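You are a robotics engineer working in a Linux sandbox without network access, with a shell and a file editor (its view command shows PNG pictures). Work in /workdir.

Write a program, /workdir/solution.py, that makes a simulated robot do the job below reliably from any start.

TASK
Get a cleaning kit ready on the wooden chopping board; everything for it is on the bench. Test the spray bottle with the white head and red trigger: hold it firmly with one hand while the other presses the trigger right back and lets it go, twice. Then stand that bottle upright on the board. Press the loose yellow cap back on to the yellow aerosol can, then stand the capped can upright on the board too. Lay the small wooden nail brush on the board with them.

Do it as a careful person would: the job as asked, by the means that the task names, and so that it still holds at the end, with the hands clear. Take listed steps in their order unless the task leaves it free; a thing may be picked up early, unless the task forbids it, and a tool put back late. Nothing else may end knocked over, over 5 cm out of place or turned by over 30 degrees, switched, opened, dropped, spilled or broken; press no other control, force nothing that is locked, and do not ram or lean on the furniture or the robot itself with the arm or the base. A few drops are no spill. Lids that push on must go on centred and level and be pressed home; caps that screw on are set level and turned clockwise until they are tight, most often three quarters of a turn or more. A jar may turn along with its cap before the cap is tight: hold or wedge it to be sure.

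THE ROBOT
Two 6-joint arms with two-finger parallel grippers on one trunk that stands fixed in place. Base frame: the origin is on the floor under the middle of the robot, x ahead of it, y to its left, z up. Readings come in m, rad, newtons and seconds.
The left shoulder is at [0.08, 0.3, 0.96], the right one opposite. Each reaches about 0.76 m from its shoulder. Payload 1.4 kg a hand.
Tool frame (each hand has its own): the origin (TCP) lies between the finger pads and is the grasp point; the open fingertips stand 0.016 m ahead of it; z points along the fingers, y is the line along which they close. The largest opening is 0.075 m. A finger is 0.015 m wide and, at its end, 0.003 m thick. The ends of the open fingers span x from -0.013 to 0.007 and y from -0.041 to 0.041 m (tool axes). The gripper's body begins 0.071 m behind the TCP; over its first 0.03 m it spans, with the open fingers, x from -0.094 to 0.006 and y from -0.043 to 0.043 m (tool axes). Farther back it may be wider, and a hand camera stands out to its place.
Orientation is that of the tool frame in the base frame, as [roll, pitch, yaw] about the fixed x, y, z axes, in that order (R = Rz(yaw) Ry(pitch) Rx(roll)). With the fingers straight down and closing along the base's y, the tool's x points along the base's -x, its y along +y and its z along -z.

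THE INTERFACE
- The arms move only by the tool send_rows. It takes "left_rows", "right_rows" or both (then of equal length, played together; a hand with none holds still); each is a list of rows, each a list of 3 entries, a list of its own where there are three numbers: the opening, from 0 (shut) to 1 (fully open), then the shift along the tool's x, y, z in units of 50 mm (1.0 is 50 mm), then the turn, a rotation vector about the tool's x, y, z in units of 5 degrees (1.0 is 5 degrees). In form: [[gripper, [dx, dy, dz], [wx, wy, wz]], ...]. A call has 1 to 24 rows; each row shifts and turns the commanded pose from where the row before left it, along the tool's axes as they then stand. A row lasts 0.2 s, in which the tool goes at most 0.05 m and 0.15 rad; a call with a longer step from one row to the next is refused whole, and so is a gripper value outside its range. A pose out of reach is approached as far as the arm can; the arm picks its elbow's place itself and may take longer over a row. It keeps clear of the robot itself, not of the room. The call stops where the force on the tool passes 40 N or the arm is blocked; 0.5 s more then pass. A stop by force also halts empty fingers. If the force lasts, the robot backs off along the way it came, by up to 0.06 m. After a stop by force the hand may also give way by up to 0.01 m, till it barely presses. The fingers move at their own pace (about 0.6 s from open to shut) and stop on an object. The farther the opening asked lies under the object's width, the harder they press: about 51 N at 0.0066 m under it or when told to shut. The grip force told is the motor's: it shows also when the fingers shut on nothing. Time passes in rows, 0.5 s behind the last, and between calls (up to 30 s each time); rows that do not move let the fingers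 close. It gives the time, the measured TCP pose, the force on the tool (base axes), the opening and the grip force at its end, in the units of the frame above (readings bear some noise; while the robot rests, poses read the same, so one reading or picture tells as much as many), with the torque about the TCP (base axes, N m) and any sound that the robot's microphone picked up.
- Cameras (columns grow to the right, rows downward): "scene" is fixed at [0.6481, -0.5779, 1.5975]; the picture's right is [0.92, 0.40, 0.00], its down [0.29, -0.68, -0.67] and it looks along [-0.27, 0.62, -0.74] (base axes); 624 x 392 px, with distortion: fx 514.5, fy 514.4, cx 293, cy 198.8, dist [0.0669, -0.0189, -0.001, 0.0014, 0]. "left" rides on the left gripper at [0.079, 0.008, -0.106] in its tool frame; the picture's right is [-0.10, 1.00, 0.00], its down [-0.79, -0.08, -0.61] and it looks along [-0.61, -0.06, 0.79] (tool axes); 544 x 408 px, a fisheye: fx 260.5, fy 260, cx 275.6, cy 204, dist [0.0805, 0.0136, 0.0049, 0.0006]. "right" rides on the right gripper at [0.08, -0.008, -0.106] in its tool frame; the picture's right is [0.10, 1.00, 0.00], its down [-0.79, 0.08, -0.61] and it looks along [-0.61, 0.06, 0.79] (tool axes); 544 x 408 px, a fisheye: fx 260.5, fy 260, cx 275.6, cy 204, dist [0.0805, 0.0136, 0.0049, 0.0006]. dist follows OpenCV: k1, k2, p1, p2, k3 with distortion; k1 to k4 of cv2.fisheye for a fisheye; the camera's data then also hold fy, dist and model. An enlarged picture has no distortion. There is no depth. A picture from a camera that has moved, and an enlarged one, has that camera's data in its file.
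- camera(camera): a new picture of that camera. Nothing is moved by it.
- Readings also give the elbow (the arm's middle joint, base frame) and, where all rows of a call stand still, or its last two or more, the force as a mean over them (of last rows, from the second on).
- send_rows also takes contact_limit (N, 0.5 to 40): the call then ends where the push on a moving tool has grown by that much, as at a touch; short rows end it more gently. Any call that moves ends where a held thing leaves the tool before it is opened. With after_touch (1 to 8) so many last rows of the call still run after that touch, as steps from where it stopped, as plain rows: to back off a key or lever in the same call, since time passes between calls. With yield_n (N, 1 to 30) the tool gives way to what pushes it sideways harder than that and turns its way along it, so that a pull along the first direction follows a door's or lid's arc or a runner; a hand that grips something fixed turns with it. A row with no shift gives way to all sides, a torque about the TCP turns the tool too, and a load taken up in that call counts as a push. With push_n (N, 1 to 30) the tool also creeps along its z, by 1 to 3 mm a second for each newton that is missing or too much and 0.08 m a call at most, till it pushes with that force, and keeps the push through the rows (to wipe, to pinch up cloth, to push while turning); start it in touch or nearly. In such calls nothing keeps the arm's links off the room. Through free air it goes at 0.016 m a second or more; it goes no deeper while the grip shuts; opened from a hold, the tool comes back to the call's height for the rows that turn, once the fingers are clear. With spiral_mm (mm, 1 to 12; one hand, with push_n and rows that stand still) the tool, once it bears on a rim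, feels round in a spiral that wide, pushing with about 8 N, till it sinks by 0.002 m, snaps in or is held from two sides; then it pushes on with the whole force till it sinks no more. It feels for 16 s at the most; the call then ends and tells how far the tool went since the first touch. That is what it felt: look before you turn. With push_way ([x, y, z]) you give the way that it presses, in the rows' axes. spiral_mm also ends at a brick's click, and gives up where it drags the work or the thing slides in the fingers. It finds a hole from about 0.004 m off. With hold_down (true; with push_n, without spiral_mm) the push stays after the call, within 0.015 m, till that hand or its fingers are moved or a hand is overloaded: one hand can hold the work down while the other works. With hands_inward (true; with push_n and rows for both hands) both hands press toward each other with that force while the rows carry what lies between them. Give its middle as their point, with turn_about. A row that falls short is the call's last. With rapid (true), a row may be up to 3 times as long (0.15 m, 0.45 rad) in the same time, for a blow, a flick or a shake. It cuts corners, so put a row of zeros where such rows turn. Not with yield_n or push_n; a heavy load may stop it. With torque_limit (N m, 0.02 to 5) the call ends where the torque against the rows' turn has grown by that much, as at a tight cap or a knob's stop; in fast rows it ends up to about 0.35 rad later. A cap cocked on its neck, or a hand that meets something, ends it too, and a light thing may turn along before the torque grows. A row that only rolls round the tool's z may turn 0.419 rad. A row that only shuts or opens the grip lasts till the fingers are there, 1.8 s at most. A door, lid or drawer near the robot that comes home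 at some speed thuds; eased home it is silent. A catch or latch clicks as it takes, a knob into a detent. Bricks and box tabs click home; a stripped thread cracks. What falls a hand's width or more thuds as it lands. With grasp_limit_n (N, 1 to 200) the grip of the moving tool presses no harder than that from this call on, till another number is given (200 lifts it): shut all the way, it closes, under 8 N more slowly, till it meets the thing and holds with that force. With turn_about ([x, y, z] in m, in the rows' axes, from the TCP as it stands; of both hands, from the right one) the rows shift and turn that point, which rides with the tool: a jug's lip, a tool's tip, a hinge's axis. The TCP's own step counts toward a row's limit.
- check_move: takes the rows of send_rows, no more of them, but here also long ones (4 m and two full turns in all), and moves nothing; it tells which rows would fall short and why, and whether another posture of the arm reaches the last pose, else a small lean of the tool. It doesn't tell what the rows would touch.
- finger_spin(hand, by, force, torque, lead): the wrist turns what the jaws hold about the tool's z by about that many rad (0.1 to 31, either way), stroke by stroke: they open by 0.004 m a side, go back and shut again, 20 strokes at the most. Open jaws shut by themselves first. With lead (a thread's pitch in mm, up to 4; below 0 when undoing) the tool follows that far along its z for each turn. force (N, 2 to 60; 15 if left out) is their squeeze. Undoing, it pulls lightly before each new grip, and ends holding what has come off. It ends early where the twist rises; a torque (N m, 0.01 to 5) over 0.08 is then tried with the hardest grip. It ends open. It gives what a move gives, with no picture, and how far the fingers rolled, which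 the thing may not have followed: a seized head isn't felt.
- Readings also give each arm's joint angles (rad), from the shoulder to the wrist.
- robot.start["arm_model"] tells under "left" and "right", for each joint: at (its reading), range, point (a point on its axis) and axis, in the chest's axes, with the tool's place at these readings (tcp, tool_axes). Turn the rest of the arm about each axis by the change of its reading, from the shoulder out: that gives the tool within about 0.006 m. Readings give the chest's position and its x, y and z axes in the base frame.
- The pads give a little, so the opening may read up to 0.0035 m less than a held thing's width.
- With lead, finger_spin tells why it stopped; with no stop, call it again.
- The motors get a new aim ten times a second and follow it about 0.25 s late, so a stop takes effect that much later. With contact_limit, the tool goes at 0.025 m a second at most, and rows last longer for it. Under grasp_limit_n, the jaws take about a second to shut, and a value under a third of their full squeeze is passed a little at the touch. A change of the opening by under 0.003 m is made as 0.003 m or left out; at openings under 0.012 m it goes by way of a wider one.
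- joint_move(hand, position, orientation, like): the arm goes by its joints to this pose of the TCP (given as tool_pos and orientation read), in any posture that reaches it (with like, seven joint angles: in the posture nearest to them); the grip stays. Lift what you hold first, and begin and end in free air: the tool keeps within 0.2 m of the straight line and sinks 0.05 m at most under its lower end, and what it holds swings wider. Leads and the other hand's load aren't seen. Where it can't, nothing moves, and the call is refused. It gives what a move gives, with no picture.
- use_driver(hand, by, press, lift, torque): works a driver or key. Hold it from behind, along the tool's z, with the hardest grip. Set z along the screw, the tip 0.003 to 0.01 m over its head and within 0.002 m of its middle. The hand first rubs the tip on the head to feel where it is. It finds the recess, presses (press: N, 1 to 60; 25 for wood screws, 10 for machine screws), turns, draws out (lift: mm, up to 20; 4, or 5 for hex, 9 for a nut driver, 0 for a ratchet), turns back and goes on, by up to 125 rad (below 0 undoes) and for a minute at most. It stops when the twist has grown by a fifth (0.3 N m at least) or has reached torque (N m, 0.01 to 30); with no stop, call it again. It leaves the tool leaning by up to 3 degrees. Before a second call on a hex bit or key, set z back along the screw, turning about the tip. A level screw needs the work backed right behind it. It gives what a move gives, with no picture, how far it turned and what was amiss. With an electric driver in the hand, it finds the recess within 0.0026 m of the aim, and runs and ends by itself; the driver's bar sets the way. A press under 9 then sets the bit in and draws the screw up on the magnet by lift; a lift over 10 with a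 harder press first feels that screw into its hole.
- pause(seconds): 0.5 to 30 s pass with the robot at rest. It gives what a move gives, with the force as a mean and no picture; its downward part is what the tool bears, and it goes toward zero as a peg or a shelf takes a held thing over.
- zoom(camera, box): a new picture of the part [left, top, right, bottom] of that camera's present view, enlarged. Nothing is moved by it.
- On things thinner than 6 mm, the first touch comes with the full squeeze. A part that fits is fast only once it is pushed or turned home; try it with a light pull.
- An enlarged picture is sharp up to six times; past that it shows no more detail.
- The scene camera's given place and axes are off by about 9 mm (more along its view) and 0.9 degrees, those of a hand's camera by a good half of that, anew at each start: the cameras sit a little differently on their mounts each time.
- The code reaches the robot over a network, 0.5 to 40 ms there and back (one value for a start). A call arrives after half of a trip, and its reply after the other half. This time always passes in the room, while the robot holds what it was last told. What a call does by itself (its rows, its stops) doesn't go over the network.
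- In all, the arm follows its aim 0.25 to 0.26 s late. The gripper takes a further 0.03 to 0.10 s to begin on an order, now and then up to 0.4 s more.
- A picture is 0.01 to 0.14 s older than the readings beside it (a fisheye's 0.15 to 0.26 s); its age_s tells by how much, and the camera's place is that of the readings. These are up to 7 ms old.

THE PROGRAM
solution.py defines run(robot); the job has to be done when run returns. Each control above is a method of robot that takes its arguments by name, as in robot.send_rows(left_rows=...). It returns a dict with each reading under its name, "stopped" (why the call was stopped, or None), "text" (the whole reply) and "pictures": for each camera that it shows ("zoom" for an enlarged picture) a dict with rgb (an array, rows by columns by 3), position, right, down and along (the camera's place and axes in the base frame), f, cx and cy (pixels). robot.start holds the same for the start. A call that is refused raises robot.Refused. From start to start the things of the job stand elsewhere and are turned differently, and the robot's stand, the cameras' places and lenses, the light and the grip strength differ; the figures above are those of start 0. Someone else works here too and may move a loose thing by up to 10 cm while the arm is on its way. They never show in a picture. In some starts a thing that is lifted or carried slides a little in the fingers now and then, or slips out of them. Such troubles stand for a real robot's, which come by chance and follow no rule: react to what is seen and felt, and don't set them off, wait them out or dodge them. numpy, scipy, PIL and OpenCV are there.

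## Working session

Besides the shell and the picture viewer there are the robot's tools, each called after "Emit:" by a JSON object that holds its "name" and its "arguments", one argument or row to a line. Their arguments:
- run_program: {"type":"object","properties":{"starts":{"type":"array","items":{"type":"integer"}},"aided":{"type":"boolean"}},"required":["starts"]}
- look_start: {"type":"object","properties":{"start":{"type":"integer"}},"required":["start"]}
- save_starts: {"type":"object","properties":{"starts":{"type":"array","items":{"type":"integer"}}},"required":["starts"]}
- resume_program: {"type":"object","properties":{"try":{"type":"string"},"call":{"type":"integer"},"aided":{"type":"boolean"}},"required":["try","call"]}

Start 0 reads:
t: 0.0
left_tool_pos: [0.3956, 0.3026, 0.8885]
left_orientation: [3.134, -0.005, 3.141]
left_contact_force: [-0.4, 0.6, 0.7]
left_ft_torque: [0.0, 0.02, -0.03]
left_gripper_width: 0.0752
left_grip_force: 0.3
left_joint angles: [-0.005, 0.463, 0.0, 1.62, 1.065, 1.578, -0.003]
left_elbow: [0.1982, 0.3011, 1.1959]
right_tool_pos: [0.3978, -0.3015, 0.8857]
right_orientation: [3.138, 0.005, 3.142]
right_contact_force: [0.0, -0.6, -0.1]
right_ft_torque: [0.0, 0.03, -0.03]
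right_gripper_width: 0.0752
right_grip_force: 0.1
right_joint angles: [-0.005, 0.464, 0.0, 1.627, 1.044, 1.567, -0.005]
right_elbow: [0.198, -0.301, 1.196]
chest position: [-0.0002, 0.0001, 0.9599]
chest axes: [[1.0, 0.0, 0.0], [0.0, 1.0, 0.0], [0.0, 0.0, 1.0]]
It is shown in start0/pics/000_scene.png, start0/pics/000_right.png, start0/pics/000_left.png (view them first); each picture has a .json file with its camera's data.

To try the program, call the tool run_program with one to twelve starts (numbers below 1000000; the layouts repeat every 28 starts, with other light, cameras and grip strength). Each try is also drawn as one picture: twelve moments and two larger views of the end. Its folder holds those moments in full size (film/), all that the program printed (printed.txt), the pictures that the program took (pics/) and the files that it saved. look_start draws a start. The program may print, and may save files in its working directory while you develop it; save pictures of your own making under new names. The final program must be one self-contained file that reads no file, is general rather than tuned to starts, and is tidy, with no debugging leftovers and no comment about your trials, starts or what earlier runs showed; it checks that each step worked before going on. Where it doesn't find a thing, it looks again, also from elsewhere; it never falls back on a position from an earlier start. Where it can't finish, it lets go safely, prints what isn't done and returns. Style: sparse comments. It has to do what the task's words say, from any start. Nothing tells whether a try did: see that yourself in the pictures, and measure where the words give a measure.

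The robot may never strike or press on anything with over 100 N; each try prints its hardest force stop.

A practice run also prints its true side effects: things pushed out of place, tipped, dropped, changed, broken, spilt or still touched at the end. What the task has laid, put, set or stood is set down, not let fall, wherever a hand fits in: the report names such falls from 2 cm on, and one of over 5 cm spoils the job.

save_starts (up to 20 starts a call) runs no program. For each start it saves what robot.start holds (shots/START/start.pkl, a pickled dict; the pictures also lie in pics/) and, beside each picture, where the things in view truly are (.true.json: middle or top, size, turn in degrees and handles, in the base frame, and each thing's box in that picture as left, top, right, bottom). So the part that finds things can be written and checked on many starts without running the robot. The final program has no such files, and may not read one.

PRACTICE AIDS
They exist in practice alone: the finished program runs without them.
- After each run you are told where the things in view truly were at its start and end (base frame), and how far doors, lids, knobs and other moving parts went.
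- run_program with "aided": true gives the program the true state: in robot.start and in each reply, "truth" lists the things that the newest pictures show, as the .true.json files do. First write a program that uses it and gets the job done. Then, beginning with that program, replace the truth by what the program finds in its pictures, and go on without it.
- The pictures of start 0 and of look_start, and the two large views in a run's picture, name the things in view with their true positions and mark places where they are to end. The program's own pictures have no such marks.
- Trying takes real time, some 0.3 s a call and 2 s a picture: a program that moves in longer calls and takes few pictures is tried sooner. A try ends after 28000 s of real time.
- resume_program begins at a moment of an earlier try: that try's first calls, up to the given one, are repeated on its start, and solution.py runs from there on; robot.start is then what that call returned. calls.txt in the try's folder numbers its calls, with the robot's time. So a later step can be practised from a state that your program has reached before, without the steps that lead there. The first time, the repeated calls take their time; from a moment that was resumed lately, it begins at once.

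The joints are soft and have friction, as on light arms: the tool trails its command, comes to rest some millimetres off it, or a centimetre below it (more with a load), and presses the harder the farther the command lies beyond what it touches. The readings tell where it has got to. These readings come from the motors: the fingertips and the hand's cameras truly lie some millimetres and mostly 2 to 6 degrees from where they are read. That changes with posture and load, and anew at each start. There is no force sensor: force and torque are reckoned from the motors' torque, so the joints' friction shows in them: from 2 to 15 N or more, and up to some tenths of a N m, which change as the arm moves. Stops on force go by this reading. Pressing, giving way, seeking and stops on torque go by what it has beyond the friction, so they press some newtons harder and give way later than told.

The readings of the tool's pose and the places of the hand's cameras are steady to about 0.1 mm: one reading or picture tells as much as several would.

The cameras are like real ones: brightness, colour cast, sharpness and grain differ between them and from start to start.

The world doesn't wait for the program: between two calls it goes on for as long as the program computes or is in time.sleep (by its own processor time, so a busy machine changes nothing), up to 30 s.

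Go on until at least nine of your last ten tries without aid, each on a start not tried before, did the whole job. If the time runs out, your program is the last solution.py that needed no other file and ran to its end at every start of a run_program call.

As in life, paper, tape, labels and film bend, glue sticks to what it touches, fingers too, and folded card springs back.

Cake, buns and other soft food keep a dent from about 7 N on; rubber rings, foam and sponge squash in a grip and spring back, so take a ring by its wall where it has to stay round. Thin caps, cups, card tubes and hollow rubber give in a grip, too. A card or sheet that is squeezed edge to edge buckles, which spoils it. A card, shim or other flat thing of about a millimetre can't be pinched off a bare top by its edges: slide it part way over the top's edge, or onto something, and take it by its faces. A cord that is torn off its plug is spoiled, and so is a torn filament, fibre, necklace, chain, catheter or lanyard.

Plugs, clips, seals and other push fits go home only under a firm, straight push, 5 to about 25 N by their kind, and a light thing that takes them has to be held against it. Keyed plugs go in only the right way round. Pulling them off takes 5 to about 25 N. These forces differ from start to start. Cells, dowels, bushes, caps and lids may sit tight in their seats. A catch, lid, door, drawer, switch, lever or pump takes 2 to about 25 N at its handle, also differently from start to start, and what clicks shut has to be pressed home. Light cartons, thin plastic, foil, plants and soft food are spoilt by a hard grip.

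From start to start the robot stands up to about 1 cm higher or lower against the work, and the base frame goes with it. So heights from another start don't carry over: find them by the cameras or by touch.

```bash
cd /workdir; ls -laR . | head -50; cat start0/pics/*.json; nproc; free -g; python3 -c "import cv2, scipy, numpy; print(cv2.__version__, scipy.__version__, numpy.__version__)"; pip list 2>/dev/null
```

```text
.:
total 16
drwxr-xr-x  4 agent agent 4096 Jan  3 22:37 .
drwxr-xr-x 22 root  root  4096 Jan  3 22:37 ..
drwxr-xr-x  2 agent agent 4096 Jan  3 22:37 pics
drwxr-xr-x  3 agent agent 4096 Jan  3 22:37 start0

./pics:
total 8
drwxr-xr-x 2 agent agent 4096 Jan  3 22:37 .
drwxr-xr-x 4 agent agent 4096 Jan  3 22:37 ..

./start0:
total 12
drwxr-xr-x 3 agent agent 4096 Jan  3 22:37 .
drwxr-xr-x 4 agent agent 4096 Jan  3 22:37 ..
drwxr-xr-x 2 agent agent 4096 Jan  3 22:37 pics

./start0/pics:
total 1000
drwxr-xr-x 2 agent agent   4096 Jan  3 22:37 .
drwxr-xr-x 3 agent agent   4096 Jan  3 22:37 ..
-rw-r--r-- 1 agent agent    273 Jan  1  1970 000_left.json
-rw-r--r-- 1 agent agent 324367 Jan  1  1970 000_left.png
-rw-r--r-- 1 agent agent    274 Jan  1  1970 000_right.json
-rw-r--r-- 1 agent agent 279357 Jan  1  1970 000_right.png
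-rw-r--r-- 1 agent agent    274 Jan  1  1970 000_scene.json
-rw-r--r-- 1 agent agent 389689 Jan  1  1970 000_scene.png
{"position": [0.3168, 0.3109, 0.9948], "right": [0.098, 0.9951, 0.0082], "down": [0.7906, -0.0828, 0.6067], "along": [0.6045, -0.0529, -0.7948], "f": 260.5, "cx": 275.6, "cy": 204.0, "fy": 260.0, "dist": [0.0805, 0.0136, 0.0049, 0.0006], "model": "fisheye", "age_s": 0.207}{"position": [0.3182, -0.3096, 0.9923], "right": [-0.0965, 0.9953, 0.0052], "down": [0.7836, 0.0727, 0.6171], "along": [0.6138, 0.0636, -0.7869], "f": 260.5, "cx": 275.6, "cy": 204.0, "fy": 260.0, "dist": [0.0805, 0.0136, 0.0049, 0.0006], "model": "fisheye", "age_s": 0.236}{"position": [0.6481, -0.5779, 1.5975], "right": [0.9184, 0.3956, 0.0], "down": [0.2929, -0.68, -0.6722], "along": [-0.2659, 0.6174, -0.7404], "f": 514.5, "cx": 293.0, "cy": 198.8, "fy": 514.4, "dist": [0.0669, -0.0189, -0.001, 0.0014, 0], "model": "radial", "age_s": 0.073}2
               total        used        free      shared  buff/cache   available
Mem:               3           0           3           0           0           3
Swap:              0           0           0
4.12.0 1.16.1 2.3.5
```

View /workdir/start0/pics/000_scene.png

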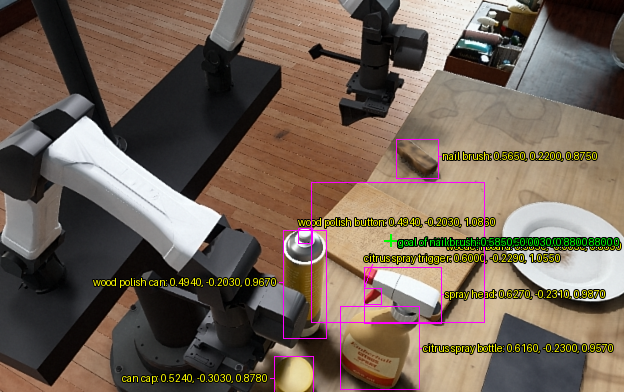

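View /workdir/start0/pics/000_right.png

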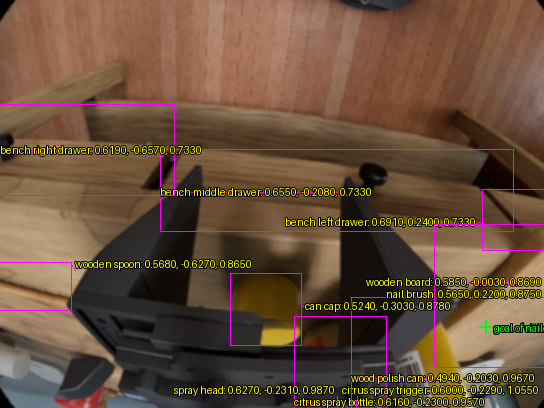

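View /workdir/start0/pics/000_left.png

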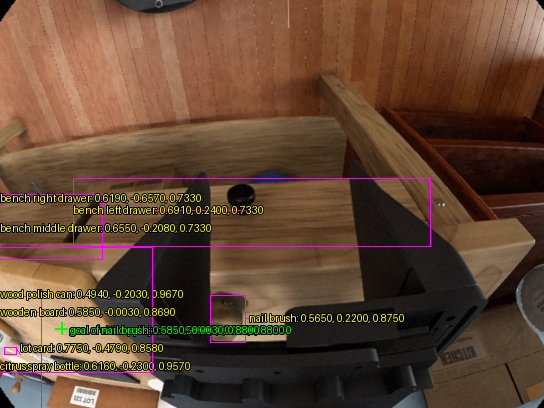

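Emit:
{"name": "save_starts", "arguments": {
  "starts": [0,1,2,3,4,5,6,7,8,9,10,11,12,13,14,15,16,17,18,19]
}}

```text
shots/0: start.pkl, pics/000_scene.true.json, pics/000_right.true.json, pics/000_left.true.json
shots/1: start.pkl, pics/000_scene.true.json, pics/000_right.true.json, pics/000_left.true.json
shots/2: start.pkl, pics/000_scene.true.json, pics/000_right.true.json, pics/000_left.true.json
shots/3: start.pkl, pics/000_scene.true.json, pics/000_right.true.json, pics/000_left.true.json
shots/4: start.pkl, pics/000_scene.true.json, pics/000_right.true.json, pics/000_left.true.json
shots/5: start.pkl, pics/000_scene.true.json, pics/000_right.true.json, pics/000_left.true.json
shots/6: start.pkl, pics/000_scene.true.json, pics/000_right.true.json, pics/000_left.true.json
shots/7: start.pkl, pics/000_scene.true.json, pics/000_right.true.json, pics/000_left.true.json
shots/8: start.pkl, pics/000_scene.true.json, pics/000_right.true.json, pics/000_left.true.json
shots/9: start.pkl, pics/000_scene.true.json, pics/000_right.true.json, pics/000_left.true.json
shots/10: start.pkl, pics/000_scene.true.json, pics/000_right.true.json, pics/000_left.true.json
shots/11: start.pkl, pics/000_scene.true.json, pics/000_right.true.json, pics/000_left.true.json
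shots/12: start.pkl, pics/000_scene.true.json, pics/000_right.true.json, pics/000_left.true.json
shots/13: start.pkl, pics/000_scene.true.json, pics/000_right.true.json, pics/000_left.true.json
shots/14: start.pkl, pics/000_scene.true.json, pics/000_right.true.json, pics/000_left.true.json
shots/15: start.pkl, pics/000_scene.true.json, pics/000_right.true.json, pics/000_left.true.json
shots/16: start.pkl, pics/000_scene.true.json, pics/000_right.true.json, pics/000_left.true.json
shots/17: start.pkl, pics/000_scene.true.json, pics/000_right.true.json, pics/000_left.true.json
shots/18: start.pkl, pics/000_scene.true.json, pics/000_right.true.json, pics/000_left.true.json
shots/19: start.pkl, pics/000_scene.true.json, pics/000_right.true.json, pics/000_left.true.json
```

Emit:
{"name": "look_start", "arguments": {
  "start": 1
}}

```text
t: 0.0
left_tool_pos: [0.3974, 0.2979, 0.8849]
left_orientation: [-3.14, 0.002, 3.131]
left_contact_force: [0.3, -0.8, -0.8]
left_ft_torque: [-0.01, 0.0, 0.0]
left_gripper_width: 0.0749
left_grip_force: 0.0
left_joint angles: [0.005, 0.466, 0.0, 1.628, 1.045, 1.569, -0.003]
left_elbow: [0.1989, 0.299, 1.1961]
right_tool_pos: [0.3965, -0.2999, 0.8841]
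right_orientation: [3.137, -0.001, -3.14]
right_contact_force: [-0.5, -0.5, -0.9]
right_ft_torque: [0.03, -0.01, 0.03]
right_gripper_width: 0.0749
right_grip_force: 0.1
right_joint angles: [-0.002, 0.468, 0.0, 1.63, 1.045, 1.566, -0.003]
right_elbow: [0.1992, -0.3, 1.1959]
chest position: [0.0002, -0.0, 0.9599]
chest axes: [[1.0, 0.0, 0.0], [0.0, 1.0, 0.0], [0.0, 0.0, 1.0]]
pictures: runs/002_start1/pics/000_scene.png, runs/002_start1/pics/000_right.png, runs/002_start1/pics/000_left.png
```

Emit:
{"name": "save_starts", "arguments": {
  "starts": [20,21,22,23,24,25,26,27,28,29,30,31,32,33,34,35,36,37,38,39]
}}

```text
shots/20: start.pkl, pics/000_scene.true.json, pics/000_right.true.json, pics/000_left.true.json
shots/21: start.pkl, pics/000_scene.true.json, pics/000_right.true.json, pics/000_left.true.json
shots/22: start.pkl, pics/000_scene.true.json, pics/000_right.true.json, pics/000_left.true.json
shots/23: start.pkl, pics/000_scene.true.json, pics/000_right.true.json, pics/000_left.true.json
shots/24: start.pkl, pics/000_scene.true.json, pics/000_right.true.json, pics/000_left.true.json
shots/25: start.pkl, pics/000_scene.true.json, pics/000_right.true.json, pics/000_left.true.json
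shots/26: start.pkl, pics/000_scene.true.json, pics/000_right.true.json, pics/000_left.true.json
shots/27: start.pkl, pics/000_scene.true.json, pics/000_right.true.json, pics/000_left.true.json
shots/28: start.pkl, pics/000_scene.true.json, pics/000_right.true.json, pics/000_left.true.json
shots/29: start.pkl, pics/000_scene.true.json, pics/000_right.true.json, pics/000_left.true.json
shots/30: start.pkl, pics/000_scene.true.json, pics/000_right.true.json, pics/000_left.true.json
shots/31: start.pkl, pics/000_scene.true.json, pics/000_right.true.json, pics/000_left.true.json
shots/32: start.pkl, pics/000_scene.true.json, pics/000_right.true.json, pics/000_left.true.json
shots/33: start.pkl, pics/000_scene.true.json, pics/000_right.true.json, pics/000_left.true.json
shots/34: start.pkl, pics/000_scene.true.json, pics/000_right.true.json, pics/000_left.true.json
shots/35: start.pkl, pics/000_scene.true.json, pics/000_right.true.json, pics/000_left.true.json
shots/36: start.pkl, pics/000_scene.true.json, pics/000_right.true.json, pics/000_left.true.json
shots/37: start.pkl, pics/000_scene.true.json, pics/000_right.true.json, pics/000_left.true.json
shots/38: start.pkl, pics/000_scene.true.json, pics/000_right.true.json, pics/000_left.true.json
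shots/39: start.pkl, pics/000_scene.true.json, pics/000_right.true.json, pics/000_left.true.json
```

```bash
cd /workdir; ls shots/0 shots/0/pics; cat shots/0/pics/000_scene.true.json; echo; cat shots/0/pics/000_right.true.json; python3 -c "
import pickle
d=pickle.load(open('shots/0/start.pkl','rb'))
for k,v in d.items():
    if k=='pictures':
        for c,p in v.items(): print(c,{a:(b if a!='rgb' else b.shape) for a,b in p.items()})
    else: print(k,repr(v))
"
```

```text
shots/0:
pics
start.pkl

shots/0/pics:
000_left.json
000_left.png
000_left.true.json
000_right.json
000_right.png
000_right.true.json
000_scene.json
000_scene.png
000_scene.true.json
{"time_s": 0.0, "things": [{"name": "citrus spray bottle", "centre": [0.616, -0.23, 0.957], "size": [0.09, 0.054, 0.2], "yaw": -5.0, "tilt": 0, "foot_top_z": [0.858, 1.057], "box": [340, 306, 419, 389]}, {"name": "citrus spray trigger", "centre": [0.6, -0.229, 1.055], "handles": [[0.594, -0.228, 1.047]], "moves": "turns", "axis": [-0.08, -1.0, 0.0], "pivot": [0.606, -0.229, 1.077], "now": -0.0, "shut_open": [0.0, 19.0], "box": [364, 288, 381, 304]}, {"name": "board", "top": [0.585, -0.003, 0.88], "size": [0.239, 0.162], "yaw": 166.0}, {"name": "wood polish can", "centre": [0.494, -0.203, 0.967], "size": [0.056, 0.056, 0.219], "yaw": -162.0, "tilt": 0, "foot_top_z": [0.858, 1.077], "box": [283, 230, 326, 338]}, {"name": "nail brush", "centre": [0.565, 0.22, 0.875], "size": [0.095, 0.036, 0.034], "yaw": 149.0, "tilt": 0, "foot_top_z": [0.858, 0.892], "box": [396, 139, 438, 178]}, {"name": "can cap", "centre": [0.524, -0.303, 0.878], "size": [0.057, 0.056, 0.04], "yaw": -95.0, "tilt": 0, "foot_top_z": [0.858, 0.898], "box": [274, 356, 313, 403]}, {"name": "wood polish button", "centre": [0.494, -0.203, 1.086], "handles":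 [[0.494, -0.203, 1.092]], "moves": "slides", "axis": [0.0, 0.0, -1.0], "now": -0.0, "shut_open": [0.0, 0.003], "box": [298, 228, 312, 243]}, {"name": "spray head", "centre": [0.627, -0.231, 0.987], "size": [0.086, 0.032, 0.224], "yaw": -5.0, "tilt": 0, "foot_top_z": [0.875, 1.099], "box": [364, 267, 441, 323]}, {"name": "bench middle drawer", "centre": [0.655, -0.208, 0.733], "handles": [[0.458, -0.192, 0.755]], "moves": "slides", "axis": [-1.0, 0.08, 0.0], "now": 0.0, "shut_open": [0.0, 0.32]}, {"name": "bench left drawer", "centre": [0.691, 0.24, 0.733], "handles": [[0.494, 0.256, 0.755]], "moves": "slides", "axis": [-1.0, 0.08, 0.0], "now": 0.0, "shut_open": [0.0, 0.32]}, {"name": "wooden board", "centre": [0.585, -0.003, 0.869], "size": [0.26, 0.18, 0.022], "yaw": 166.0, "tilt": 0, "foot_top_z": [0.858, 0.88], "box": [311, 182, 484, 322]}, {"name": "wooden spoon", "centre": [0.568, -0.627, 0.865], "size": [0.239, 0.048, 0.015], "yaw": -95.0, "tilt": 0, "foot_top_z": [0.858, 0.873], "handles": [[0.572, -0.58, 0.864]]}, {"name": "lot card", "centre": [0.775, -0.479, 0.858], "size": [0.127, 0.076, 0.0], "yaw": -106.0, "tilt": 0, "foot_top_z": [0.858, 0.858]}, {"name": "bench right drawer", "centre": [0.619, -0.657, 0.733], "handles": [[0.422, -0.641, 0.755]], "moves": "slides", "axis": [-1.0, 0.08, 0.0], "now": 0.0, "shut_open": [0.0, 0.32]}]}
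{"time_s": 0.0, "things": [{"name": "citrus spray bottle", "centre": [0.616, -0.23, 0.957], "size": [0.09, 0.054, 0.2], "yaw": -5.0, "tilt": 0, "foot_top_z": [0.858, 1.057], "box": [294, 316, 386, 523]}, {"name": "citrus spray trigger", "centre": [0.6, -0.229, 1.055], "handles": [[0.594, -0.228, 1.047]], "moves": "turns", "axis": [-0.08, -1.0, 0.0], "pivot": [0.606, -0.229, 1.077], "now": -0.0, "shut_open": [0.0, 19.0], "box": [342, 508, 372, 536]}, {"name": "board", "top": [0.585, -0.003, 0.88], "size": [0.239, 0.162], "yaw": 166.0}, {"name": "wood polish can", "centre": [0.494, -0.203, 0.967], "size": [0.056, 0.056, 0.219], "yaw": -162.0, "tilt": 0, "foot_top_z": [0.858, 1.077], "box": [351, 297, 567, 535]}, {"name": "nail brush", "centre": [0.565, 0.22, 0.875], "size": [0.095, 0.036, 0.034], "yaw": 149.0, "tilt": 0, "foot_top_z": [0.858, 0.892], "box": [566, 270, 608, 322]}, {"name": "can cap", "centre": [0.524, -0.303, 0.878], "size": [0.057, 0.056, 0.04], "yaw": -95.0, "tilt": 0, "foot_top_z": [0.858, 0.898], "box": [230, 273, 301, 345]}, {"name": "wood polish button", "centre": [0.494, -0.203, 1.086], "handles": [[0.494, -0.203, 1.092]], "moves": "slides", "axis": [0.0, 0.0, -1.0], "now": -0.0, "shut_open": [0.0, 0.003]}, {"name": "spray head", "centre": [0.627, -0.231, 0.987], "size": [0.086, 0.032, 0.224], "yaw": -5.0, "tilt": 0, "foot_top_z": [0.875, 1.099], "box": [341, 519, 351, 536]}, {"name": "bench middle drawer", "centre": [0.655, -0.208, 0.733], "handles": [[0.458, -0.192, 0.755]], "moves": "slides", "axis": [-1.0, 0.08, 0.0], "now": 0.0, "shut_open": [0.0, 0.32], "box": [160, 149, 513, 231]}, {"name": "bench left drawer", "centre": [0.691, 0.24, 0.733], "handles": [[0.494, 0.256, 0.755]], "moves": "slides", "axis": [-1.0, 0.08, 0.0], "now": 0.0, "shut_open":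 [0.0, 0.32], "box": [482, 189, 612, 250]}, {"name": "wooden board", "centre": [0.585, -0.003, 0.869], "size": [0.26, 0.18, 0.022], "yaw": 166.0, "tilt": 0, "foot_top_z": [0.858, 0.88], "box": [434, 224, 608, 367]}, {"name": "wooden spoon", "centre": [0.568, -0.627, 0.865], "size": [0.239, 0.048, 0.015], "yaw": -95.0, "tilt": 0, "foot_top_z": [0.858, 0.873], "handles": [[0.572, -0.58, 0.864]], "box": [-53, 262, 71, 310]}, {"name": "lot card", "centre": [0.775, -0.479, 0.858], "size": [0.127, 0.076, 0.0], "yaw": -106.0, "tilt": 0, "foot_top_z": [0.858, 0.858]}, {"name": "bench right drawer", "centre": [0.619, -0.657, 0.733], "handles": [[0.422, -0.641, 0.755]], "moves": "slides", "axis": [-1.0, 0.08, 0.0], "now": 0.0, "shut_open": [0.0, 0.32], "box": [-61, 104, 174, 195]}]}stopped None
text 't: 0.0\nleft_tool_pos: [0.3956, 0.3026, 0.8885]\nleft_orientation: [3.134, -0.005, 3.141]\nleft_contact_force: [-0.4, 0.6, 0.7]\nleft_ft_torque: [0.0, 0.02, -0.03]\nleft_gripper_width: 0.0752\nleft_grip_force: 0.3\nleft_joint angles: [-0.005, 0.463, 0.0, 1.62, 1.065, 1.578, -0.003]\nleft_elbow: [0.1982, 0.3011, 1.1959]\nright_tool_pos: [0.3978, -0.3015, 0.8857]\nright_orientation: [3.138, 0.005, 3.142]\nright_contact_force: [0.0, -0.6, -0.1]\nright_ft_torque: [0.0, 0.03, -0.03]\nright_gripper_width: 0.0752\nright_grip_force: 0.1\nright_joint angles: [-0.005, 0.464, 0.0, 1.627, 1.044, 1.567, -0.005]\nright_elbow: [0.198, -0.301, 1.196]\nchest position: [-0.0002, 0.0001, 0.9599]\nchest axes: [[1.0, 0.0, 0.0], [0.0, 1.0, 0.0], [0.0, 0.0, 1.0]]'
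t 0.0
left_tool_pos [0.3956, 0.3026, 0.8885]
left_orientation [3.134, -0.005, 3.141]
left_contact_force [-0.4, 0.6, 0.7]
left_ft_torque [0.0, 0.02, -0.03]
left_gripper_width 0.0752
left_grip_force 0.3
left_joint angles [-0.005, 0.463, 0.0, 1.62, 1.065, 1.578, -0.003]
left_elbow [0.1982, 0.3011, 1.1959]
right_tool_pos [0.3978, -0.3015, 0.8857]
right_orientation [3.138, 0.005, 3.142]
right_contact_force [0.0, -0.6, -0.1]
right_ft_torque [0.0, 0.03, -0.03]
right_gripper_width 0.0752
right_grip_force 0.1
right_joint angles [-0.005, 0.464, 0.0, 1.627, 1.044, 1.567, -0.005]
right_elbow [0.198, -0.301, 1.196]
chest position [-0.0002, 0.0001, 0.9599]
chest axes [[1.0, 0.0, 0.0], [0.0, 1.0, 0.0], [0.0, 0.0, 1.0]]
scene {'position': array([ 0.6481, -0.5779,  1.5975]), 'right': array([0.9184, 0.3956, 0.    ]), 'down': array([ 0.2929, -0.68  , -0.6722]), 'along': array([-0.2659,  0.6174, -0.7404]), 'f': 514.5, 'cx': 293.0, 'cy': 198.8, 'fy': 514.4, 'dist': array([ 0.0669, -0.0189, -0.001 ,  0.0014,  0.    ]), 'model': 'radial', 'age_s': 0.073, 'rgb': (392, 624, 3)}
right {'position': array([ 0.3182, -0.3096,  0.9923]), 'right': array([-0.0965,  0.9953,  0.0052]), 'down': array([0.7836, 0.0727, 0.6171]), 'along': array([ 0.6138,  0.0636, -0.7869]), 'f': 260.5, 'cx': 275.6, 'cy': 204.0, 'fy': 260.0, 'dist': array([0.0805, 0.0136, 0.0049, 0.0006]), 'model': 'fisheye', 'age_s': 0.236, 'rgb': (408, 544, 3)}
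left {'position': array([0.3168, 0.3109, 0.9948]), 'right': array([0.098 , 0.9951, 0.0082]), 'down': array([ 0.7906, -0.0828,  0.6067]), 'along': array([ 0.6045, -0.0529, -0.7948]), 'f': 260.5, 'cx': 275.6, 'cy': 204.0, 'fy': 260.0, 'dist': array([0.0805, 0.0136, 0.0049, 0.0006]), 'model': 'fisheye', 'age_s': 0.207, 'rgb': (408, 544, 3)}
arm_model {'left': {'at': [-0.00436, 0.46304, 0.0, 1.61932, 1.065, 1.57708, -0.00419], 'range': [[-2.58309, 3.01942], [-1.53589, 2.05949], [0.0, 0.0], [0.03491, 3.05433], [-1.53589, 1.53589], [0.03491, 3.10669], [-2.05949, 2.05949]], 'point': [[0.06, 0.3, -0.0409], [0.08, 0.3001, 0.0], [0.08, 0.3001, 0.0], [0.1979, 0.3006, 0.2362], [0.4409, 0.3016, 0.1686], [0.48, 0.3018, 0.0943], [0.4403, 0.3019, 0.0593]], 'axis': [[0.0, 0.0, -1.0], [-0.0044, 1.0, 0.0], [0.0, 0.0, 0.0], [-0.0044, 1.0, 0.0], [-0.0044, 1.0, 0.0], [1.0, 0.0044, -0.0058], [0.0058, -0.0063, 1.0]], 'slides': [False, False, False, False, False, False, False], 'tcp': [0.3956, 0.3027, -0.0715], 'tool_axes': [[-1.0, -0.0002, 0.0058], [-0.0002, 1.0, 0.0063], [-0.0058, 0.0063, -1.0]]}, 'right': {'at': [-0.00524, 0.46391, 0.0, 1.62734, 1.04441, 1.56765, -0.00471], 'range': [[-2.58309, 3.01942], [-1.53589, 2.05949], [0.0, 0.0], [0.03491, 3.05433], [-1.53589, 1.53589], [0.03491, 3.10669], [-2.05949, 2.05949]], 'point': [[0.06, -0.3, -0.0409], [0.08, -0.3001, 0.0], [0.08, -0.3001, 0.0], [0.1981, -0.3007, 0.2361], [0.4405, -0.302, 0.1663], [0.4804, -0.3022, 0.0926], [0.4412, -0.3019, 0.057]], 'axis': [[0.0, 0.0, 1.0], [0.0052, 1.0, 0.0], [0.0, 0.0, 0.0], [0.0052, 1.0, 0.0], [0.0052, 1.0, 0.0], [-1.0, 0.0052, -0.006], [0.006, 0.0032, -1.0]], 'slides': [False, False, False, False, False, False, False], 'tcp': [0.3979, -0.3014, -0.0742], 'tool_axes': [[-1.0, 0.0005, -0.006], [0.0005, 1.0,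 0.0032], [0.006, 0.0032, -1.0]]}}
```

```bash
cd /workdir; mkdir -p tmp; cat > tmp/mont.py <<'E'
import sys,cv2,numpy as np
def mont(ims,cols,out,labels=None,scale=1):
    h=max(i.shape[0] for i in ims); w=max(i.shape[1] for i in ims)
    rows=(len(ims)+cols-1)//cols
    M=np.zeros((rows*h,cols*w,3),np.uint8)
    for k,i in enumerate(ims):
        i=i.copy()
        if labels: cv2.putText(i,str(labels[k]),(5,20),0,0.6,(0,255,0),2)
        M[k//cols*h:k//cols*h+i.shape[0],k%cols*w:k%cols*w+i.shape[1]]=i
    if scale!=1: M=cv2.resize(M,None,fx=scale,fy=scale,interpolation=cv2.INTER_AREA if scale<1 else cv2.INTER_CUBIC)
    cv2.imwrite(out,M)
if __name__=='__main__':
    out=sys.argv[1]; cols=int(sys.argv[2]); sc=float(sys.argv[3]); fs=sys.argv[4:]
    mont([cv2.imread(f) for f in fs],cols,out,['/'.join(f.split('/')[-3::2]) for f in fs],sc)
E
python3 tmp/mont.py tmp/m0.png 3 1 $(for i in 0 1 2 3 4 5 6 7 8; do echo shots/$i/pics/000_scene.png; done)
python3 tmp/mont.py tmp/m1.png 3 1 $(for i in 9 10 11 12 13 14 15 16 17; do echo shots/$i/pics/000_scene.png; done)
python3 tmp/mont.py tmp/m2.png 3 1 $(for i in 18 19 20 21 22 23 24 25 26 27 28 29; do echo shots/$i/pics/000_scene.png; done)
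python3 - <<'E'
import json,pickle
for s in range(40):
    T={t['name']:t for t in json.load(open(f'shots/{s}/pics/000_scene.true.json'))['things']}
    d=pickle.load(open(f'shots/{s}/start.pkl','rb'))
    def g(n):
        t=T.get(n)
        return 'None' if t is None else f"{t['centre'][0]:.3f},{t['centre'][1]:6.3f} y{t['yaw']:5.0f}"
    print(f"{s:2d} z{T['wooden board']['foot_top_z'][0]:.3f}",'| bot',g('citrus spray bottle'),'| head',g('spray head'),'| can',g('wood polish can'),'| cap',g('can cap'),'| br',g('nail brush'),'| bd',g('wooden board'),d['pictures']['scene']['position'].round(2), d['left_tool_pos'])
import collections
S=collections.defaultdict(set)
for s in range(40):
    for t in json.load(open(f'shots/{s}/pics/000_scene.true.json'))['things']:
        S[t['name']].add(tuple(t.get('size',[])))
for k,v in S.items(): print(k,v)
E
```

```text
 0 z0.858 | bot 0.616,-0.230 y   -5 | head 0.627,-0.231 y   -5 | can 0.494,-0.203 y -162 | cap 0.524,-0.303 y  -95 | br 0.565, 0.220 y  149 | bd 0.585,-0.003 y  166 [ 0.65 -0.58  1.6 ] [0.3956, 0.3026, 0.8885]
 1 z0.863 | bot 0.587,-0.136 y    3 | head 0.599,-0.135 y    3 | can 0.524,-0.065 y -177 | cap 0.505,-0.219 y  -87 | br 0.504, 0.383 y  163 | bd 0.539, 0.155 y   90 [1.04 0.4  1.55] [0.3974, 0.2979, 0.8849]
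 2 z0.861 | bot 0.554,-0.168 y   -7 | head 0.565,-0.170 y   -7 | can 0.429,-0.093 y  165 | cap 0.459,-0.238 y  -97 | br 0.622, 0.236 y  -26 | bd 0.548, 0.091 y  173 [0.53 0.53 1.64] [0.3975, 0.3035, 0.8858]
 3 z0.851 | bot 0.636,-0.142 y    5 | head 0.648,-0.141 y    5 | can 0.530,-0.136 y  135 | cap 0.558,-0.230 y  -85 | br 0.580, 0.283 y  166 | bd 0.555, 0.078 y  -97 [ 0.61 -0.45  1.68] [0.3966, 0.2979, 0.8862]
 4 z0.858 | bot 0.579,-0.135 y    0 | head 0.591,-0.135 y    0 | can 0.478,-0.104 y -109 | cap 0.493,-0.215 y  -90 | br 0.534, 0.395 y    6 | bd 0.551, 0.115 y  -90 [0.86 0.49 1.63] [0.3984, 0.297, 0.8848]
 5 z0.851 | bot 0.587,-0.114 y    5 | head 0.598,-0.113 y    5 | can 0.459,-0.081 y  164 | cap 0.508,-0.201 y  -85 | br 0.556, 0.385 y  -70 | bd 0.515, 0.140 y   73 [0.99 0.39 1.59] [0.3929, 0.2996, 0.889]
 6 z0.858 | bot 0.617,-0.156 y   -3 | head 0.629,-0.157 y   -3 | can 0.491,-0.075 y   -6 | cap 0.527,-0.231 y  -93 | br 0.547, 0.387 y  -49 | bd 0.579, 0.144 y -113 [0.86 0.78 1.94] [0.3973, 0.297, 0.8849]
 7 z0.852 | bot 0.633,-0.179 y    0 | head 0.645,-0.179 y    0 | can 0.506,-0.168 y  150 | cap 0.547,-0.259 y  -90 | br 0.634, 0.283 y  -55 | bd 0.606, 0.071 y  -90 [1.07 0.35 1.49] [0.3965, 0.3034, 0.8855]
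 8 z0.864 | bot 0.614,-0.146 y    1 | head 0.625,-0.146 y    1 | can 0.559,-0.067 y  164 | cap 0.530,-0.228 y  -89 | br 0.563, 0.335 y    3 | bd 0.570, 0.134 y  -83 [ 0.66 -0.56  1.61] [0.3974, 0.2995, 0.884]
 9 z0.853 | bot 0.575,-0.144 y    4 | head 0.587,-0.143 y    4 | can 0.479,-0.120 y  110 | cap 0.494,-0.229 y  -86 | br 0.447, 0.278 y  165 | bd 0.524, 0.069 y  -85 [0.72 0.69 1.29] [0.3956, 0.2994, 0.8939]
10 z0.852 | bot 0.552,-0.226 y   -4 | head 0.564,-0.227 y   -4 | can 0.432,-0.200 y  -10 | cap 0.460,-0.299 y  -94 | br 0.482, 0.256 y  165 | bd 0.545, 0.025 y  -94 [0.79 0.64 1.26] [0.394, 0.2978, 0.8907]
11 z0.856 | bot 0.559,-0.234 y   -4 | head 0.570,-0.235 y   -4 | can 0.438,-0.191 y -122 | cap 0.467,-0.308 y  -94 | br 0.636, 0.226 y    3 | bd 0.537, 0.049 y  -81 [ 0.97 -0.78  1.71] [0.3981, 0.2997, 0.8864]
12 z0.862 | bot 0.544,-0.080 y    2 | head 0.555,-0.080 y    2 | can 0.416,-0.066 y   86 | cap 0.460,-0.163 y  -88 | br 0.552, 0.389 y  157 | bd 0.478, 0.163 y -115 [ 0.82 -0.53  1.5 ] [0.3947, 0.2993, 0.8887]
13 z0.869 | bot 0.641,-0.165 y    3 | head 0.653,-0.164 y    3 | can 0.518,-0.100 y   87 | cap 0.560,-0.250 y  -87 | br 0.603, 0.380 y  -39 | bd 0.548, 0.178 y  -85 [0.83 0.69 1.5 ] [0.3989, 0.2993, 0.8855]
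14 z0.852 | bot 0.541,-0.186 y    1 | head 0.552,-0.186 y    1 | can 0.434,-0.180 y  163 | cap 0.456,-0.268 y  -89 | br 0.434, 0.317 y   -5 | bd 0.490, 0.104 y  -64 [0.73 0.94 1.66] [0.3061, 0.2998, 0.8864]
15 z0.852 | bot 0.525,-0.160 y   -3 | head 0.537,-0.160 y   -3 | can 0.426,-0.136 y   84 | cap 0.434,-0.234 y  -93 | br 0.497, 0.395 y -143 | bd 0.487, 0.191 y   -3 [ 0.52 -0.45  1.72] [0.3064, 0.3023, 0.8844]
16 z0.856 | bot 0.551,-0.130 y    1 | head 0.563,-0.130 y    1 | can 0.440,-0.066 y  167 | cap 0.466,-0.211 y  -89 | br 0.542, 0.295 y  -16 | bd 0.523, 0.120 y  -89 [ 1.05 -0.66  1.73] [0.3993, 0.3007, 0.8863]
17 z0.866 | bot 0.620,-0.085 y    3 | head 0.632,-0.085 y    3 | can 0.518,-0.023 y  -36 | cap 0.538,-0.169 y  -87 | br 0.560, 0.382 y  -47 | bd 0.559, 0.177 y    7 [ 0.67 -0.69  1.98] [0.3969, 0.2973, 0.8847]
18 z0.855 | bot 0.635,-0.195 y   -1 | head 0.646,-0.195 y   -1 | can 0.521,-0.188 y   29 | cap 0.548,-0.274 y  -91 | br 0.607, 0.317 y  -28 | bd 0.628, 0.027 y   87 [ 0.62 -0.54  1.64] [0.3978, 0.2992, 0.8854]
19 z0.855 | bot 0.604,-0.098 y    2 | head 0.615,-0.097 y    2 | can 0.490,-0.082 y  -69 | cap 0.520,-0.181 y  -88 | br 0.533, 0.413 y  -41 | bd 0.544, 0.170 y   88 [0.75 0.49 1.73] [0.3963, 0.2999, 0.8852]
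20 z0.866 | bot 0.569,-0.176 y   -4 | head 0.581,-0.177 y   -4 | can 0.474,-0.157 y -110 | cap 0.478,-0.251 y  -94 | br 0.508, 0.321 y   56 | bd 0.525, 0.042 y   80 [0.79 0.42 1.72] [0.3959, 0.2968, 0.8855]
21 z0.868 | bot 0.608,-0.131 y    5 | head 0.619,-0.130 y    5 | can 0.475,-0.055 y   19 | cap 0.529,-0.218 y  -85 | br 0.521, 0.334 y  -47 | bd 0.524, 0.135 y -177 [ 0.78 -0.69  1.93] [0.3968, 0.3017, 0.8848]
22 z0.862 | bot 0.565,-0.190 y   -3 | head 0.576,-0.190 y   -3 | can 0.478,-0.113 y  -99 | cap 0.474,-0.265 y  -93 | br 0.539, 0.378 y   -4 | bd 0.553, 0.061 y  -93 [0.71 0.66 1.55] [0.3978, 0.301, 0.8853]
23 z0.852 | bot 0.611,-0.121 y    1 | head 0.622,-0.121 y    1 | can 0.498,-0.112 y  -96 | cap 0.526,-0.203 y  -89 | br 0.492, 0.303 y   19 | bd 0.573, 0.094 y  -78 [ 0.56 -0.59  1.57] [0.3935, 0.2996, 0.8924]
24 z0.865 | bot 0.619,-0.109 y    3 | head 0.631,-0.109 y    3 | can 0.486,-0.117 y -174 | cap 0.537,-0.193 y  -87 | br 0.525, 0.419 y  -88 | bd 0.552, 0.107 y -172 [0.84 0.43 1.75] [0.3976, 0.3013, 0.8844]
25 z0.855 | bot 0.637,-0.083 y   -6 | head 0.648,-0.084 y   -6 | can 0.527,-0.052 y  -67 | cap 0.543,-0.153 y  -96 | br 0.572, 0.388 y -132 | bd 0.616, 0.155 y  -93 [ 0.58 -0.52  1.67] [0.3983, 0.2991, 0.8851]
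26 z0.862 | bot 0.634,-0.103 y    6 | head 0.645,-0.102 y    6 | can 0.502,-0.065 y -120 | cap 0.557,-0.192 y  -84 | br 0.542, 0.349 y -136 | bd 0.581, 0.143 y  -84 [ 0.35 -0.58  1.6 ] [0.3971, 0.2989, 0.8853]
27 z0.851 | bot 0.541,-0.237 y   -4 | head 0.553,-0.238 y   -4 | can 0.440,-0.160 y  -84 | cap 0.449,-0.311 y  -94 | br 0.587, 0.219 y -166 | bd 0.473, 0.036 y   87 [0.73 0.66 1.29] [0.3976, 0.2971, 0.8863]
28 z0.861 | bot 0.616,-0.230 y   -5 | head 0.627,-0.231 y   -5 | can 0.494,-0.203 y -162 | cap 0.524,-0.303 y  -95 | br 0.565, 0.220 y  149 | bd 0.585,-0.003 y  166 [ 0.72 -0.57  1.58] [0.3939, 0.2995, 0.8881]
29 z0.860 | bot 0.587,-0.136 y    3 | head 0.599,-0.135 y    3 | can 0.524,-0.065 y -177 | cap 0.505,-0.219 y  -87 | br 0.504, 0.383 y  163 | bd 0.539, 0.155 y   90 [ 0.87 -0.44  1.58] [0.3974, 0.3023, 0.8849]
30 z0.857 | bot 0.554,-0.168 y   -7 | head 0.565,-0.170 y   -7 | can 0.429,-0.093 y  165 | cap 0.459,-0.238 y  -97 | br 0.622, 0.236 y  -26 | bd 0.548, 0.091 y  173 [0.94 0.31 1.58] [0.397, 0.2995, 0.886]
31 z0.858 | bot 0.636,-0.142 y    5 | head 0.648,-0.141 y    5 | can 0.530,-0.136 y  135 | cap 0.558,-0.230 y  -85 | br 0.580, 0.283 y  166 | bd 0.555, 0.078 y  -97 [ 0.9  -0.76  1.79] [0.3964, 0.3, 0.8853]
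32 z0.856 | bot 0.579,-0.135 y    0 | head 0.591,-0.135 y    0 | can 0.478,-0.104 y -109 | cap 0.493,-0.215 y  -90 | br 0.534, 0.395 y    6 | bd 0.551, 0.115 y  -90 [0.88 0.56 1.55] [0.3982, 0.2996, 0.8847]
33 z0.869 | bot 0.587,-0.114 y    5 | head 0.598,-0.113 y    5 | can 0.459,-0.081 y  164 | cap 0.508,-0.201 y  -85 | br 0.556, 0.385 y  -70 | bd 0.515, 0.140 y   73 [0.57 0.62 1.7 ] [0.3941, 0.302, 0.8904]
34 z0.869 | bot 0.617,-0.156 y   -3 | head 0.629,-0.157 y   -3 | can 0.491,-0.075 y   -6 | cap 0.527,-0.231 y  -93 | br 0.547, 0.387 y  -49 | bd 0.579, 0.144 y -113 [0.99 0.39 1.66] [0.397, 0.3021, 0.885]
35 z0.864 | bot 0.633,-0.179 y    0 | head 0.645,-0.179 y    0 | can 0.506,-0.168 y  150 | cap 0.547,-0.259 y  -90 | br 0.634, 0.283 y  -55 | bd 0.606, 0.071 y  -90 [ 0.69 -0.48  1.67] [0.3965, 0.2995, 0.8851]
36 z0.865 | bot 0.614,-0.146 y    1 | head 0.625,-0.146 y    1 | can 0.559,-0.067 y  164 | cap 0.530,-0.228 y  -89 | br 0.563, 0.335 y    3 | bd 0.570, 0.134 y  -83 [1.04 0.35 1.58] [0.3977, 0.2997, 0.8846]
37 z0.867 | bot 0.575,-0.144 y    4 | head 0.587,-0.143 y    4 | can 0.479,-0.120 y  110 | cap 0.494,-0.229 y  -86 | br 0.447, 0.278 y  165 | bd 0.524, 0.069 y  -85 [ 0.94 -0.45  1.47] [0.3958, 0.2994, 0.8944]
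38 z0.851 | bot 0.552,-0.226 y   -4 | head 0.564,-0.227 y   -4 | can 0.432,-0.200 y  -10 | cap 0.460,-0.299 y  -94 | br 0.482, 0.256 y  165 | bd 0.545, 0.025 y  -94 [0.73 0.68 1.24] [0.3936, 0.3008, 0.891]
39 z0.868 | bot 0.559,-0.234 y   -4 | head 0.570,-0.235 y   -4 | can 0.438,-0.191 y -122 | cap 0.467,-0.308 y  -94 | br 0.636, 0.226 y    3 | bd 0.537, 0.049 y  -81 [ 0.82 -0.53  1.54] [0.3979, 0.3006, 0.8846]
citrus spray bottle {(0.09, 0.054, 0.2)}
citrus spray trigger {()}
board {(0.239, 0.162)}
wood polish can {(0.056, 0.056, 0.219)}
nail brush {(0.095, 0.036, 0.034)}
can cap {(0.057, 0.056, 0.04)}
wood polish button {()}
spray head {(0.086, 0.032, 0.224)}
bench middle drawer {()}
bench left drawer {()}
wooden board {(0.26, 0.18, 0.022)}
wooden spoon {(0.239, 0.048, 0.015)}
lot card {(0.127, 0.076, 0.0)}
bench right drawer {()}
dinner plate {(0.21, 0.207, 0.025)}
slate {(0.17, 0.12, 0.009)}
```

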